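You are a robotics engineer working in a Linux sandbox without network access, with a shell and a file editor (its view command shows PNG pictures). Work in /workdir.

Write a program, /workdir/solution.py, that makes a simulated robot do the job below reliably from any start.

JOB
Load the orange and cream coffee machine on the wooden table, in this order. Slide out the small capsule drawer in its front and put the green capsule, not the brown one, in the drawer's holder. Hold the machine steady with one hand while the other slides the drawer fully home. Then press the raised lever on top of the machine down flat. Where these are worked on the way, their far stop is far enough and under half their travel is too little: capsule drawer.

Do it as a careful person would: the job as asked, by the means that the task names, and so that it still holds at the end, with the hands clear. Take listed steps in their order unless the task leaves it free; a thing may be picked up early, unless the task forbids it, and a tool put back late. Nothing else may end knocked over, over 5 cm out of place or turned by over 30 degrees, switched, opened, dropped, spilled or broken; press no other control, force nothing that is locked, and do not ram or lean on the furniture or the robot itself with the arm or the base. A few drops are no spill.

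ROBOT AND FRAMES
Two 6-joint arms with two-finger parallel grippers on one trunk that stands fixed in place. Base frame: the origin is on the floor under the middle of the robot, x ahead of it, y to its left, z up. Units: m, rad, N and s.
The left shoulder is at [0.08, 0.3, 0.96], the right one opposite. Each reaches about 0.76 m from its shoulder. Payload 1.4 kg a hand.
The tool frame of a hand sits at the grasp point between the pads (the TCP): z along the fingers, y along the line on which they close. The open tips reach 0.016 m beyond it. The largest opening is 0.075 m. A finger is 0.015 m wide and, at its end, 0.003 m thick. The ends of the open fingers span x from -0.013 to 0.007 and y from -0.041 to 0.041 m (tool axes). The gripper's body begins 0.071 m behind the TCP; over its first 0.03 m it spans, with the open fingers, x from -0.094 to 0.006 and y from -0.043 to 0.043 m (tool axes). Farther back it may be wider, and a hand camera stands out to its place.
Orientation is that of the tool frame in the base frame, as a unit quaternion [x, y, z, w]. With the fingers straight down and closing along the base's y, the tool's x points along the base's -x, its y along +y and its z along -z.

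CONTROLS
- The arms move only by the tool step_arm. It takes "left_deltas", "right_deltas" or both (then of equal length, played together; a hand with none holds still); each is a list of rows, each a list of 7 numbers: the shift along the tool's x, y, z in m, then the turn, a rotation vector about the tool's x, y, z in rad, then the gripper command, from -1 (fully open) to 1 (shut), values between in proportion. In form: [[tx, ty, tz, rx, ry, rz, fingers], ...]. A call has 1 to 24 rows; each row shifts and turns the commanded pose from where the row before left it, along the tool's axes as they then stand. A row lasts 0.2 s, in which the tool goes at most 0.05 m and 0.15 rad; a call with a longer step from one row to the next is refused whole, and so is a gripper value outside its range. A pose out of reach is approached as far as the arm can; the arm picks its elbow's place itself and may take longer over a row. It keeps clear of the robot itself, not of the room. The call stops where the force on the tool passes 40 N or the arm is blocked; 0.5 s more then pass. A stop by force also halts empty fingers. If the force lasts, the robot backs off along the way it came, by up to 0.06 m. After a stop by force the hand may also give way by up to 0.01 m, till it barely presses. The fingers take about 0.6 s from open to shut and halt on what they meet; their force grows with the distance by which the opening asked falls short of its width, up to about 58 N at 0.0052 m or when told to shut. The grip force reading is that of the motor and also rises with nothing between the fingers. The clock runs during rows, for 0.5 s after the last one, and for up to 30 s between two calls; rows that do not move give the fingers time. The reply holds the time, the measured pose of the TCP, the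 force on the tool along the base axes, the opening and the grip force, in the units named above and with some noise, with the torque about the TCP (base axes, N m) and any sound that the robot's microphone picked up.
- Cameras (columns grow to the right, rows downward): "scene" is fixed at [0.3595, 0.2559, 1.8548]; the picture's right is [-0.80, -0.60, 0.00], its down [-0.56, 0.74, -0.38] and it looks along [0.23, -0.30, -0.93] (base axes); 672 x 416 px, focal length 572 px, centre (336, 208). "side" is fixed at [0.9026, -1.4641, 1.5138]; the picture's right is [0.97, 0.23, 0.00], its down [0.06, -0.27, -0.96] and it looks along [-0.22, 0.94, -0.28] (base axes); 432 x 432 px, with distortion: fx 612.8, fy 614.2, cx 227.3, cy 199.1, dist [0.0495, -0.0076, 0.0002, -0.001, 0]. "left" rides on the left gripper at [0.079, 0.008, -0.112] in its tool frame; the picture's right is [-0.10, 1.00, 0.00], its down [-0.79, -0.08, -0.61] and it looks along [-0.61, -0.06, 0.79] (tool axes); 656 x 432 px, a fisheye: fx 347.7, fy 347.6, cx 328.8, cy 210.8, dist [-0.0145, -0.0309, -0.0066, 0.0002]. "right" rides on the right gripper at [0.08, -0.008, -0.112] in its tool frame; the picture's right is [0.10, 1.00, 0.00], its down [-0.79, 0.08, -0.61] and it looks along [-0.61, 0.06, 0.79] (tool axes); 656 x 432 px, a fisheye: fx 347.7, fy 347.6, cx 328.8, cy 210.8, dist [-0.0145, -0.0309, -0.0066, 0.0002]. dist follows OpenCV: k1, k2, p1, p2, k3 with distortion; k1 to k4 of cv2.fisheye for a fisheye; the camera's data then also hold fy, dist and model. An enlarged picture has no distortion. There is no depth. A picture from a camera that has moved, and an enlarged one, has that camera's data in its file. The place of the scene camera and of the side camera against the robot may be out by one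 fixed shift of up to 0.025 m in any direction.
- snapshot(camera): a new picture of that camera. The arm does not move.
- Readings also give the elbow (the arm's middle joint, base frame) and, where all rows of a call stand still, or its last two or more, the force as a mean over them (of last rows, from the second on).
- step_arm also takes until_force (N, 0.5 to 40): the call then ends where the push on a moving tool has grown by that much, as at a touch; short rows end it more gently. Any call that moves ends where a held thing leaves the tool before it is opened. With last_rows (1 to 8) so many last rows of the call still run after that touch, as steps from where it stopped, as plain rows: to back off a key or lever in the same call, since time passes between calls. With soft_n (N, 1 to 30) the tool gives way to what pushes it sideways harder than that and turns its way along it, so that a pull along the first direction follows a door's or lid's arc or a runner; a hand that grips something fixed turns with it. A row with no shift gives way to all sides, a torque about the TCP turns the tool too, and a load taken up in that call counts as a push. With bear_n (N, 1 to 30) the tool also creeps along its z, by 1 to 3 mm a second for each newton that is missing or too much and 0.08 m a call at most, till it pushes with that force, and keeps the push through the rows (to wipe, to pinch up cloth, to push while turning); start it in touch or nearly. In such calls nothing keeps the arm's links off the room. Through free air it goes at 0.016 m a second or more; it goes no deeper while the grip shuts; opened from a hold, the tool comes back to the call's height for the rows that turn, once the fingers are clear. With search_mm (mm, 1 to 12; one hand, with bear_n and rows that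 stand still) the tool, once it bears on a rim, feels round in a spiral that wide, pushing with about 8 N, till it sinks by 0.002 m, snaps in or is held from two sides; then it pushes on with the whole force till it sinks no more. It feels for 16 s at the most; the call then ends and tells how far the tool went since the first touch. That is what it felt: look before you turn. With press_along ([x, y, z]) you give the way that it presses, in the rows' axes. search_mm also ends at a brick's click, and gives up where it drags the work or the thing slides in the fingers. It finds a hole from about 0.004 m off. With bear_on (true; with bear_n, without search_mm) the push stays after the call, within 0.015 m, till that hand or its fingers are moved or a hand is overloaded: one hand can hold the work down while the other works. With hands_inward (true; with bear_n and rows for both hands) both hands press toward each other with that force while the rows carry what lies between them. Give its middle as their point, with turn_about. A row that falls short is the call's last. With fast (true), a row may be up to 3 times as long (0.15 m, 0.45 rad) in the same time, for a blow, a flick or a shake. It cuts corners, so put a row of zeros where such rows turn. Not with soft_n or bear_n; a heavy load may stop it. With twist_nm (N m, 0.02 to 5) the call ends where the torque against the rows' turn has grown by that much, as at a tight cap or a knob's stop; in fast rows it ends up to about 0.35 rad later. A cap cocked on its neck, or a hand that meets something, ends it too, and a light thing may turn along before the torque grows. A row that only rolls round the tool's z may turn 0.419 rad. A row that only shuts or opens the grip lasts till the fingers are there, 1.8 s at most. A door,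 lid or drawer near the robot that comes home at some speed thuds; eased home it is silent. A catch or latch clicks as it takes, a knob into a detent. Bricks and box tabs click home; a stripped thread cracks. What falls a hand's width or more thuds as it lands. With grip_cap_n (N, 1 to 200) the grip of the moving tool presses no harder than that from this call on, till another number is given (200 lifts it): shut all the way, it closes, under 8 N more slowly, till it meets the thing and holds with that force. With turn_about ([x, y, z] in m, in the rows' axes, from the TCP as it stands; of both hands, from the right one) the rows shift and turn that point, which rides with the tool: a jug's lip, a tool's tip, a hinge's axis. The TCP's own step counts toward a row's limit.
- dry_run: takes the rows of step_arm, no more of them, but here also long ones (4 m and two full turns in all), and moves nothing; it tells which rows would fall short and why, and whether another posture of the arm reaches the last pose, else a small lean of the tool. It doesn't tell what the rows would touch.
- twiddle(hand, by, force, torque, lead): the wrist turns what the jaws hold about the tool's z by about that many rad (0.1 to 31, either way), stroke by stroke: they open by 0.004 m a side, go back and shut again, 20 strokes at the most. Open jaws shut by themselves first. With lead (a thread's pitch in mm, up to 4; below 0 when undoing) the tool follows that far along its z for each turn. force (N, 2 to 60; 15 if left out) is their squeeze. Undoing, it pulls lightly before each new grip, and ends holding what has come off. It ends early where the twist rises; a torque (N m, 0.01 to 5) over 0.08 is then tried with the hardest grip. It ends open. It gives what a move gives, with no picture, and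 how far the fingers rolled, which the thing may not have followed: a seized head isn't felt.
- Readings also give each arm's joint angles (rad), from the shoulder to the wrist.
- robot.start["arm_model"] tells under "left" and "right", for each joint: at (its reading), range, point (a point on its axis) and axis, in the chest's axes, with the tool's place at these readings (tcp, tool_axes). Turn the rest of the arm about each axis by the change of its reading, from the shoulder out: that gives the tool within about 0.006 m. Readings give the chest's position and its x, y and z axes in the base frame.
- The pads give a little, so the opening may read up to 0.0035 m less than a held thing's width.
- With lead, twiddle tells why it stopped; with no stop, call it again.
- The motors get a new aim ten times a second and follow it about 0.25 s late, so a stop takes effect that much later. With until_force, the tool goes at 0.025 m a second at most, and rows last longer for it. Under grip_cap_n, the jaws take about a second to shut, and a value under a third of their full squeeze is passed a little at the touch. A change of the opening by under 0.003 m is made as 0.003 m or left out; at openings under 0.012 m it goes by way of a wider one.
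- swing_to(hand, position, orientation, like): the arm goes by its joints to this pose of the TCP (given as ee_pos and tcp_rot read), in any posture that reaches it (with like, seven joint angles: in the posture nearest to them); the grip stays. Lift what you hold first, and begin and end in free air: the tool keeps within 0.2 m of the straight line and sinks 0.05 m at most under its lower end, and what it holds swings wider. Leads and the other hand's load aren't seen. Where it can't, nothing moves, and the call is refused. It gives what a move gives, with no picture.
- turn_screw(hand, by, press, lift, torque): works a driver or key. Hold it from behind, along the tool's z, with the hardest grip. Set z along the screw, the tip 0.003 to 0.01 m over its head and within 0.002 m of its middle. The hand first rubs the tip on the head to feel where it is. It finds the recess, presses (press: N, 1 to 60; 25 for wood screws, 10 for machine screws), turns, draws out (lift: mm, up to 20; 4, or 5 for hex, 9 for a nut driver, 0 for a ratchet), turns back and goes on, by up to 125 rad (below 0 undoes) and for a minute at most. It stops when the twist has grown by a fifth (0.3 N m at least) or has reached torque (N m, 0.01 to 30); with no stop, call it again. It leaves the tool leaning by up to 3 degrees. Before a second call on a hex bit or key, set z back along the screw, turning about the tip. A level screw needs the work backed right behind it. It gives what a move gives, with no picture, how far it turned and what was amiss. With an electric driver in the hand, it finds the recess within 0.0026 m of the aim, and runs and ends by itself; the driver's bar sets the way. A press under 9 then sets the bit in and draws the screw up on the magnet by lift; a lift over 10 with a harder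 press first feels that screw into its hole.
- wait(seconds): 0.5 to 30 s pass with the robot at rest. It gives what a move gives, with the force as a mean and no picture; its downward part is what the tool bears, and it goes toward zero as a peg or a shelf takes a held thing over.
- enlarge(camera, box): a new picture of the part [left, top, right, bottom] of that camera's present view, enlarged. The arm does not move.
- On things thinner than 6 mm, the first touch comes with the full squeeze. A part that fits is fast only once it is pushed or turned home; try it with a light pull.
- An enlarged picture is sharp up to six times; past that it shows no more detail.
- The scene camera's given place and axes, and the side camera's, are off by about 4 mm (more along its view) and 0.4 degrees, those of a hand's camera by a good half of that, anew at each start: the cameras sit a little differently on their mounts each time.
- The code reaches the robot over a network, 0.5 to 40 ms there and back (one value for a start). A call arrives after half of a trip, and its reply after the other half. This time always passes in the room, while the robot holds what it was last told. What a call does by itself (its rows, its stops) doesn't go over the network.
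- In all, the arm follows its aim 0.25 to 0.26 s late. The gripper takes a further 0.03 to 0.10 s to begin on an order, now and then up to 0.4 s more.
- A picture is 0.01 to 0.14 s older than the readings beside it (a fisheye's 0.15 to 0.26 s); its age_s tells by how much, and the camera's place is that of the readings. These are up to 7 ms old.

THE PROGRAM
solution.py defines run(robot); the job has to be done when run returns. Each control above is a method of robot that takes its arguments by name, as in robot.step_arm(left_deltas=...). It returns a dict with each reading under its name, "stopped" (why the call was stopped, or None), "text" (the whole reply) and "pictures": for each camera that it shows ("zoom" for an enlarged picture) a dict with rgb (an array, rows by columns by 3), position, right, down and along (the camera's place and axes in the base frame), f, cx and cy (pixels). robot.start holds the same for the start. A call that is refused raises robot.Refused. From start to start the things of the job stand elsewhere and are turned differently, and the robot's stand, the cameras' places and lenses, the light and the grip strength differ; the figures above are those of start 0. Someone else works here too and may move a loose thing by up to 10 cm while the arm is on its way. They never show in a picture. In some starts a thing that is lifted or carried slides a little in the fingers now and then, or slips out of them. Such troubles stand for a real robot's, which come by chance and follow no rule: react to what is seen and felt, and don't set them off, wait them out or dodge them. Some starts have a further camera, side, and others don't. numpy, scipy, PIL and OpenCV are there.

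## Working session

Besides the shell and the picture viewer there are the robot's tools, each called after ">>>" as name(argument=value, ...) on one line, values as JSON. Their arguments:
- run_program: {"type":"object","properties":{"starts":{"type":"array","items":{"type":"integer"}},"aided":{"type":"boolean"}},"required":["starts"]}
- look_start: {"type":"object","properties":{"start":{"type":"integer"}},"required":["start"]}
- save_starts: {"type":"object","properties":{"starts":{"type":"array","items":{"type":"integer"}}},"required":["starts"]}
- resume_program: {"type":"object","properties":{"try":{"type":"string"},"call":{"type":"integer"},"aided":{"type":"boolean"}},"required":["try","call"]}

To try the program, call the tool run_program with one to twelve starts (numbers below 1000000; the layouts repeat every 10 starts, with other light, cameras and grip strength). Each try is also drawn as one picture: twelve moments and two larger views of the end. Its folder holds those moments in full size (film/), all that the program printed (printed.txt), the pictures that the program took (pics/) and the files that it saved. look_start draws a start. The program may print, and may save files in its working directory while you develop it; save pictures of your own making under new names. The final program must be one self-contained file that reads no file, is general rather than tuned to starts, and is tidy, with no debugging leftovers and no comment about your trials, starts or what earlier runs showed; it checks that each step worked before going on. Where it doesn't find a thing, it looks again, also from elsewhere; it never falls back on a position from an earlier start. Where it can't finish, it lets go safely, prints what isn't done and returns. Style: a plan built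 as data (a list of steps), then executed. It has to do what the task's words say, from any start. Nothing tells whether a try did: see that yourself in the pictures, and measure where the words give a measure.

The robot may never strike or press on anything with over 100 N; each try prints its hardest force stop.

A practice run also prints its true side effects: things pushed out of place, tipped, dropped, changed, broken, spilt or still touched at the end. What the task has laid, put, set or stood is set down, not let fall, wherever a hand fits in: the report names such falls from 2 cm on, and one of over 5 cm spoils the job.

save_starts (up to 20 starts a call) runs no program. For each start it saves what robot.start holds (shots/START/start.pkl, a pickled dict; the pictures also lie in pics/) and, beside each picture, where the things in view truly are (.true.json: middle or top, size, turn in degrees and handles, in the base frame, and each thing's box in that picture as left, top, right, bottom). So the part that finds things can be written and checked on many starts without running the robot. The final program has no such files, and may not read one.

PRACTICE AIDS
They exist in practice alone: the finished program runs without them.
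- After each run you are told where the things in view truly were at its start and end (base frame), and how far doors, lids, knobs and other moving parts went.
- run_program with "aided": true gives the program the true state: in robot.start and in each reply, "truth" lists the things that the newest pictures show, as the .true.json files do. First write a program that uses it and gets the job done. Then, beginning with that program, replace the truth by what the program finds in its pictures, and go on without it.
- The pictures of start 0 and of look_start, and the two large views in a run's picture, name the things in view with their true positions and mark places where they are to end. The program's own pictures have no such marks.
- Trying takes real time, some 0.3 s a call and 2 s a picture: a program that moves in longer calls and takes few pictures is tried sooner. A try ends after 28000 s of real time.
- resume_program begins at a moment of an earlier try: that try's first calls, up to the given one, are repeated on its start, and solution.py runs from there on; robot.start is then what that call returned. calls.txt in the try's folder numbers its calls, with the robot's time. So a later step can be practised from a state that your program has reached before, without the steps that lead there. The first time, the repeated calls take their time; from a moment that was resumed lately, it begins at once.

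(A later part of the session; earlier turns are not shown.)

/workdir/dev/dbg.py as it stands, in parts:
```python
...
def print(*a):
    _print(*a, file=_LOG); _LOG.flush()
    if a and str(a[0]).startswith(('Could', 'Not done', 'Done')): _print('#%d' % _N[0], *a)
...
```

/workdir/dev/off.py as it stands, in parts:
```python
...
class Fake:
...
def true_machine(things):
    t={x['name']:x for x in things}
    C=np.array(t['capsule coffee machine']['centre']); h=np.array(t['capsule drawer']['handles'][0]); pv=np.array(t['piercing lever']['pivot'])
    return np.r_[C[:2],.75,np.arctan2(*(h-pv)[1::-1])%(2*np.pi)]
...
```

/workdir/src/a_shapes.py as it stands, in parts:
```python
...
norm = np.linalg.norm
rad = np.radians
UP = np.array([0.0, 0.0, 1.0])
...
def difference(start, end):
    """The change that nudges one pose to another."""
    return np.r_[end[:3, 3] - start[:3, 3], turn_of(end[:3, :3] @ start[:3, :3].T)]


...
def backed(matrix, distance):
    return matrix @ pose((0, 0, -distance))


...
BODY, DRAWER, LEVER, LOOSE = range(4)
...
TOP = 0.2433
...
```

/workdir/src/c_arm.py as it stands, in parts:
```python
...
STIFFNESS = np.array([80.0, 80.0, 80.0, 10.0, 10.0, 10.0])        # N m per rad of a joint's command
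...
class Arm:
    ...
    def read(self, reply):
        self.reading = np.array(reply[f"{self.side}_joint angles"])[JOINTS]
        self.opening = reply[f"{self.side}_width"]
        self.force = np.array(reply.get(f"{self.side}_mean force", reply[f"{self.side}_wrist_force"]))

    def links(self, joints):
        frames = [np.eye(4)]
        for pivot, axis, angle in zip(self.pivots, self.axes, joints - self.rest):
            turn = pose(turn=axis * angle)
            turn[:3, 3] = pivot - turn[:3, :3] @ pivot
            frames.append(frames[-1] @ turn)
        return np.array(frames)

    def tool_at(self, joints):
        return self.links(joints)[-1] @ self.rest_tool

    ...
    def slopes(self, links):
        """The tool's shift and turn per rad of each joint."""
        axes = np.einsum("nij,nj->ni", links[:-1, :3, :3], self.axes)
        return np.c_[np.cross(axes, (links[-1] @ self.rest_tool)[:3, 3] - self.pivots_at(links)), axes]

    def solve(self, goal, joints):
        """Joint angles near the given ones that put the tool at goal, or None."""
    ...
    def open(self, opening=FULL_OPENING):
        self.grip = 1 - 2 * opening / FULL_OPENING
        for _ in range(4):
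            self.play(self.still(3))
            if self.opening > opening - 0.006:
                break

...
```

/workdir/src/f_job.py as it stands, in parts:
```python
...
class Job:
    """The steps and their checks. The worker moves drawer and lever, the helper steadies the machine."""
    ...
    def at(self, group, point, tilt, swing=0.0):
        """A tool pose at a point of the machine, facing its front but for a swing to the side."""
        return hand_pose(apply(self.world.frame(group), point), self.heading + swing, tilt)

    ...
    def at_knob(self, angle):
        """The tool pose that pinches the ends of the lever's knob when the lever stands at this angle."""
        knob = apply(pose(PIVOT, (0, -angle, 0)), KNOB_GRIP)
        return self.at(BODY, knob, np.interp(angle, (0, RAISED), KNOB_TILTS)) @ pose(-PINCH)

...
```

View /workdir/view/a.png

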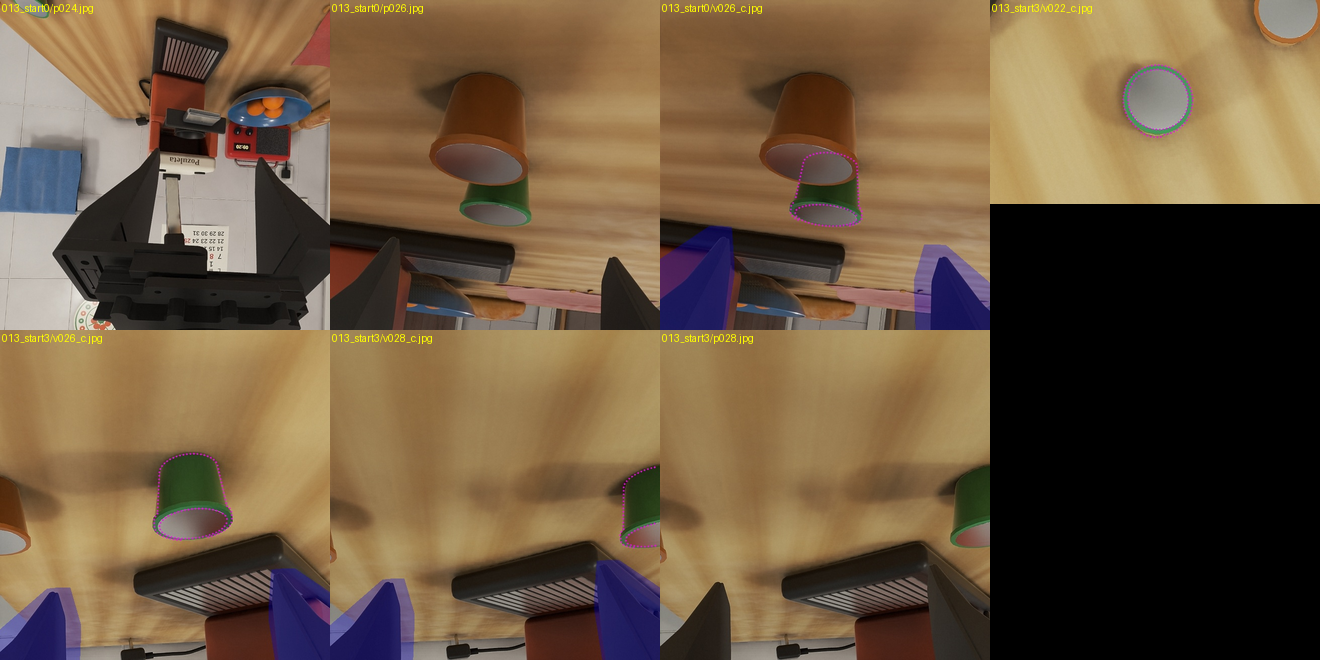

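```bash
cd /workdir && sed -n '/> set_capsule/,/> let_go/p' runs/013_start3/log.txt | head -64 | cut -c1-170; echo; sed -n '/> take_capsule/,/no room/p' runs/013_start14/log.txt | head -52 | cut -c1-170
```

```text
> set_capsule
  #49 t69.5 l n16  uvz [163.8  -2.8 268.1] F(uvz) [ 7.4 -4.4 -2.9] w 0.0382  
  #50 pic left C=[0.543,-0.012,1.005]/0
     capsule overlap 0.71 (next -1.00) xyz [ 0.546 -0.008  1.009] uvz [159.6  -0.7 253.5] axis [ 0.007 -0.001  1.   ]
     in hand [ 7.2 -2.  13.3] [-0.695 -0.002 -0.719]
  #51 pic left
     machine fit n 100 share 0.74 s 0.0696 lev 54.4 corr [-0.1  7.1  1.4]
  #52 t72.0 l n6  uvz [164.9  -0.8 223. ] F(uvz) [-7.9  7.1  3. ] w 0.0382  
  #53 t72.9 l n2  uvz [164.   -3.8 227.2] F(uvz) [ 7.7 -4.3 -4.4] w 0.0382  
     settled [ 0.7  1.8 -0.1]
  #54 pic left C=[0.542,-0.004,0.961]/1
     capsule overlap 0.70 (next -1.00) xyz [ 0.542 -0.002  0.967] uvz [160.5  -2.3 212.8] axis [0.004 0.005 1.   ]
     in hand [ 7.5 -1.4 12.8] [-0.694 -0.009 -0.72 ]
  #55 pic left
     machine fit n 143 share 0.76 s 0.0696 lev 54.4 corr [ 0.9 -0.5 -1.8]
  #56 t74.8 l n3  uvz [164.   -1.  225.7] F(uvz) [ 1.3 -2.4  0.3] w 0.0382  
  #57 t75.7 l n2  uvz [164.3  -1.6 220.7] F(uvz) [ 3.  -1.8 -0.2] w 0.0382  
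     settled [-0.2  0.1  1.1]
  #58 t76.6 l n2  uvz [164.9  -0.7 208. ] F(uvz) [-6.2  4.2  1.1] w 0.0382  
  #59 t77.6 l n2  uvz [162.9  -3.2 208.6] F(uvz) [-3.2  2.4  1.3] w 0.0382  
  #60 t78.9 l n3  uvz [163.2  -3.4 207.8] F(uvz) [-2.3  1.7  0.5] w 0.0562  
  #61 t80.3 l n4  uvz [162.9  -4.4 252.3] F(uvz) [ 6.2 -4.2 -2.6] w 0.0562  
  #62 t82.4 l n3  uvz [163.3  -3.3 254.2] F(uvz) [-1.2  0.8  0.4] w 0.0749  
> survey left
  #63 t84.5 l n7  uvz [313.2   0.8 257.1] F(uvz) [-2.8  2.6  1.9] w 0.0749  
  #64 pic left C=[0.544,-0.004,0.939]/0
     machine fit n 152 share 0.76 s 0.0686 lev 54.4 corr [-1.6 -3.6  2.6]
  #65 pic left
     capsule overlap 0.70 (next -1.00) xyz [ 0.541 -0.003  0.944] uvz [160.4  -2.2 189.5] axis [ 0.002 -0.002  1.   ]
> hold_machine
> survey left
  #66 t86.0 l n2  uvz [313.5  -1.1 258.3] F(uvz) [ 2.9 -4.  -2.2] w 0.0749  
  #67 pic left
     machine fit n 153 share 0.77 s 0.0681 lev 54.4 corr [ 0.   0.1 -0.1]
  #68 t89.5 l n2 {'grip_cap_n': 40} uvz [313.5  -1.1 258.3] F(uvz) [ 1.5 -2.5 -0.8] w 0.0000  
  #69 t90.4 l n2 {'grip_cap_n': 40} uvz [313.5  -1.1 258.3] F(uvz) [ 1.2 -2.3 -1. ] w 0.0000  
  #70 t93.4 l n11  uvz [ 50.5 -50.4 301.7] F(uvz) [10.3 -2.5 -3.1] w 0.0000  
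  #71 pic left
     machine fit n 114 share 0.57 s 0.0680 lev 54.4 corr [0.7 4.2 1.7]
  #72 t95.1 l n4  uvz [ 52.7 -52.8 257.3] F(uvz) [-8.2  2.5  3.3] w 0.0000  
  #73 t96.0 l n2  uvz [ 52.2 -51.1 258.7] F(uvz) [-6.7  1.6  1.2] w 0.0000  
  #74 t97.0 l n2  uvz [ 50.9 -53.3 264.3] F(uvz) [ 2.  -0.1 -2.4] w 0.0000  
     settled [ 0.2  0.9 -2.2]
  #75 t98.5 l n5  uvz [ 47.6 -50.9 257.6] F(uvz) [-7.1  1.7  2.8] w 0.0000  
  #76 t101.8 l n11  uvz [ 48.5 -48.7 261.5] F(uvz) [-0.6  0.3  0.6] w 0.0000 stopped in row 11 (left hand): the arm was blocked (hand on something outside); the commanded
!! hold_machine the left arm stopped in row 11 (left hand): the arm was blocked (hand on something outside); the commanded pose is now the measured one
Could not hold the machine steady: the left arm stopped in row 11 (left hand): the arm was blocked (hand on something outside); the commanded pose is now the measured one
> let_go

> take_capsule
  #17 t21.6 l n6  uvz [  -5.1 -430.1  250.7] F(uvz) [-2.6  0.5  1.8] w 0.0751  
  #18 t23.6 r n7  uvz [361.5  40.6 241.3] F(uvz) [-0.1 -1.2 -0.9] w 0.0747  
> find_capsule
  #19 pic scene
  #20 pic scene
     capsule overlap 0.88 (next 0.36) xyz [ 0.396 -0.136  0.768] uvz [225.  -58.2  15.1] axis [-0.    -0.005  1.   ]
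> survey left
  #21 t29.2 l n17  uvz [271.9 -71.7 254.6] F(uvz) [-2.5 -4.5 -2.5] w 0.0751  
  #22 pic left
     machine fit n 154 share 0.78 s 0.0687 lev 54.5 corr [13.  -7.2 -4.3]
  #23 t31.6 l n8  uvz [ 222.8 -128.5   77.9] F(uvz) [ 1.  -0.2  2.7] w 0.0751  
  #24 pic left
     capsule overlap 0.74 (next 0.44) xyz [ 0.399 -0.146  0.764] uvz [228.2 -55.3  10.3] axis [-0.002 -0.024  1.   ]
  #25 t33.7 l n2  uvz [ 227.1 -109.6   73.8] F(uvz) [-0.5 -4.1  1.2] w 0.0751  
  #26 pic left
     capsule overlap 0.76 (next 0.46) xyz [ 0.397 -0.149  0.766] uvz [231.5 -53.8  11.7] axis [-0.001 -0.027  1.   ]
  #27 t36.0 l n3  uvz [233.1 -78.8  49. ] F(uvz) [-0.5 -5.4  1.5] w 0.0751  
  #28 pic left
     capsule overlap 0.77 (next 0.51) xyz [ 0.398 -0.147  0.767] uvz [230.2 -54.8  12.8] axis [-0.001 -0.022  1.   ]
  #29 t38.5 l n4  uvz [230.  -58.5  25.8] F(uvz) [ 0.4 -4.3  1.4] w 0.0751  
  #30 t39.4 l n2  uvz [230.8 -63.8  22.1] F(uvz) [ 0.2  4.8 -2.2] w 0.0751  
  #31 t40.5 l n3  uvz [229.9 -60.3  27.8] F(uvz) [ 0.1  0.3 -2.5] w 0.0751  
     settled [ 0.3 -0.4 -1.1]
  #32 t44.0 l n2 {'grip_cap_n': 12} uvz [230.  -58.2  30.6] F(uvz) [ 0.   1.7 -1.8] w 0.0377  
  #33 t44.9 l n2 {'grip_cap_n': 12} uvz [230.  -58.2  30.6] F(uvz) [0.1 2.3 0.1] w 0.0377  
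  #34 t46.6 l n6  uvz [229.2 -78.   79.4] F(uvz) [-0.3  2.6 -1.9] w 0.0377  
  #35 pic left s=0.0690 C=[0.383,-0.118,0.814]/2 M=[0.61,-0.04]/-52.0/0
     capsule overlap 0.62 (next -1.00) xyz [ 0.384 -0.132  0.818] uvz [231.4 -75.4  63.6] axis [-0.027 -0.029  0.999]
     in hand [ 9.1 -2.3 13.2] [-0.673  0.031 -0.739]
> set_capsule
!! set_capsule the left arm does not reach where it has to go
Could not put the capsule in the holder: the left arm does not reach where it has to go.
> let_go
> release_machine
  #36 t48.0 l n2  uvz [229.2 -78.4  79.1] F(uvz) [ 0.2 -3.7 -1.4] w 0.0377  
  #37 t49.3 l n3  uvz [229.2 -78.2  79.5] F(uvz) [ 0.1 -4.1 -1.4] w 0.0747  
  #38 t50.4 l n3  uvz [228.9 -99.8 114.6] F(uvz) [-1.1  4.1 -1. ] w 0.0747  
  #39 t54.2 l n16  uvz [   0.2 -441.5  242.8] F(uvz) [ 1.9  0.2 -4.9] w 0.0747  
> open_drawer
> survey right 
  #40 t56.2 r n7  uvz [314.3   0.2 264.2] F(uvz) [-0.8  0.8  0.8] w 0.0747  
  #41 pic right s=0.0638 C=[0.335,-0.066,0.764]/180
     machine fit n 134 share 0.71 s 0.0641 lev 54.5 corr [-0.3  2.6  1.2]
> survey right 
  #42 t57.7 r n2  uvz [309.4   1.4 254.1] F(uvz) [0.5 0.8 1.9] w 0.0747  
  #43 pic right
     machine fit n 138 share 0.71 s 0.0638 lev 54.5 corr [0.1 1.9 0.8]
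> take_capsule
  #44 t60.2 r n7  uvz [358.2  42.4 244.7] F(uvz) [ 1.9 -2.1 -3.4] w 0.0747  
> find_capsule
  #45 pic scene
```

```bash
cd /workdir && cat > dev/t5.py <<'E'
exec(open('/workdir/dev/off.py').read())
def show(name,arm,goal,F):
    q=arm.solve(goal,arm.rest); st=arm.slopes(arm.links(q))[:,:3]@F/STIFFNESS
    d=difference(goal,arm.tool_at(q+st)); print(name,'strain',st,'shift %.3f turn %.3f'%(norm(d[:3]),norm(d[3:])))
R=Fake(8); j=Job(R); w=j.world; w.value[:4]=true_machine(R.things)
for f in (12,14): show('lever %d'%f,w.arms['left'],j.at_knob(0),-f*UP)
R=Fake(3); j=Job(R); w=j.world; w.value[:4]=true_machine(R.things)
for tilt in (45,55,65):
  for sw in (40,55):
    g=backed(j.at(BODY,(0.04,-0.043,TOP),rad(tilt),-rad(sw)),0.016)
    if w.arms['left'].solve(g,w.arms['left'].rest) is not None: show('hold %d %d'%(tilt,sw),w.arms['left'],g,-9*UP)
E
python3 dev/t5.py; grep -n -B6 'blocked' runs/011_start7/log.txt runs/010_start7/log.txt | cut -c1-200 | head -30; sed -n 74,77p runs/013_start3/calls.txt | cut -c1-600; ls runs/013_start14/film
```

```text
lever 12 strain [0.    0.081 0.061 0.187 0.002 0.   ] shift 0.102 turn 0.329
lever 14 strain [0.    0.095 0.071 0.218 0.002 0.   ] shift 0.118 turn 0.384
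hold 65 40 strain [0.    0.071 0.049 0.165 0.025 0.   ] shift 0.098 turn 0.286
hold 65 55 strain [0.    0.071 0.045 0.14  0.046 0.   ] shift 0.087 turn 0.260
runs/011_start7/log.txt-27-  #19 t25.6 r n4  uvz [105.2 180.6  13.4] F(uvz) [1.8 0.5 9.2] w 0.0000  
runs/011_start7/log.txt-28-joint5 e [-3. 37. 23. 69. -6. -5.] tip [ 468.4 -129.3  753.3] F [-0.62 -0.11  8.95] T [-0.16, 0.2, -0.06] Jz [ 0.    -0.423 -0.28  -0.15   0.008  0.   ]
runs/011_start7/log.txt-29-  #21 t28.0 r n4  uvz [106.5 180.8  11.8] F(uvz) [ 1.3  0.3 10.9] w 0.0000  
runs/011_start7/log.txt-30-joint10 e [ -3.  61.  38. 141.  -6.  -7.] tip [ 466.9 -129.   751.6] F [-0.71  0.52 11.22] T [-0.04, 0.04, -0.07] Jz [ 0.    -0.421 -0.278 -0.149  0.007  0.   ]
runs/011_start7/log.txt-31-  #23 t30.3 r n4  uvz [109.5 181.1   9. ] F(uvz) [-0.7 -2.4 13.9] w 0.0000  
runs/011_start7/log.txt-32-joint15 e [ -5.  83.  56. 212.  -5.  -9.] tip [ 463.9 -128.3  748.7] F [ 1.42  1.8  13.97] T [-0.05, 0.04, -0.07] Jz [ 0.    -0.419 -0.274 -0.147  0.006  0.   ]
runs/011_start7/log.txt:33:  #25 t33.1 r n4  uvz [101.4 176.6  18. ] F(uvz) [0.3 1.  2.4] w 0.0000 stopped in row 4 (right hand): the arm was blocked (hand on something outside); the commanded pose is
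74 97.0 s step_arm
75 98.5 s step_arm
76 101.8 s step_arm
77 102.7 s step_arm
00_0s.png
01_6s.png
02_12s.png
03_17s.png
04_24s.png
05_29s.png
06_36s.png
07_44s.png
08_49s.png
09_56s.png
10_62s.png
11_65s.png
```

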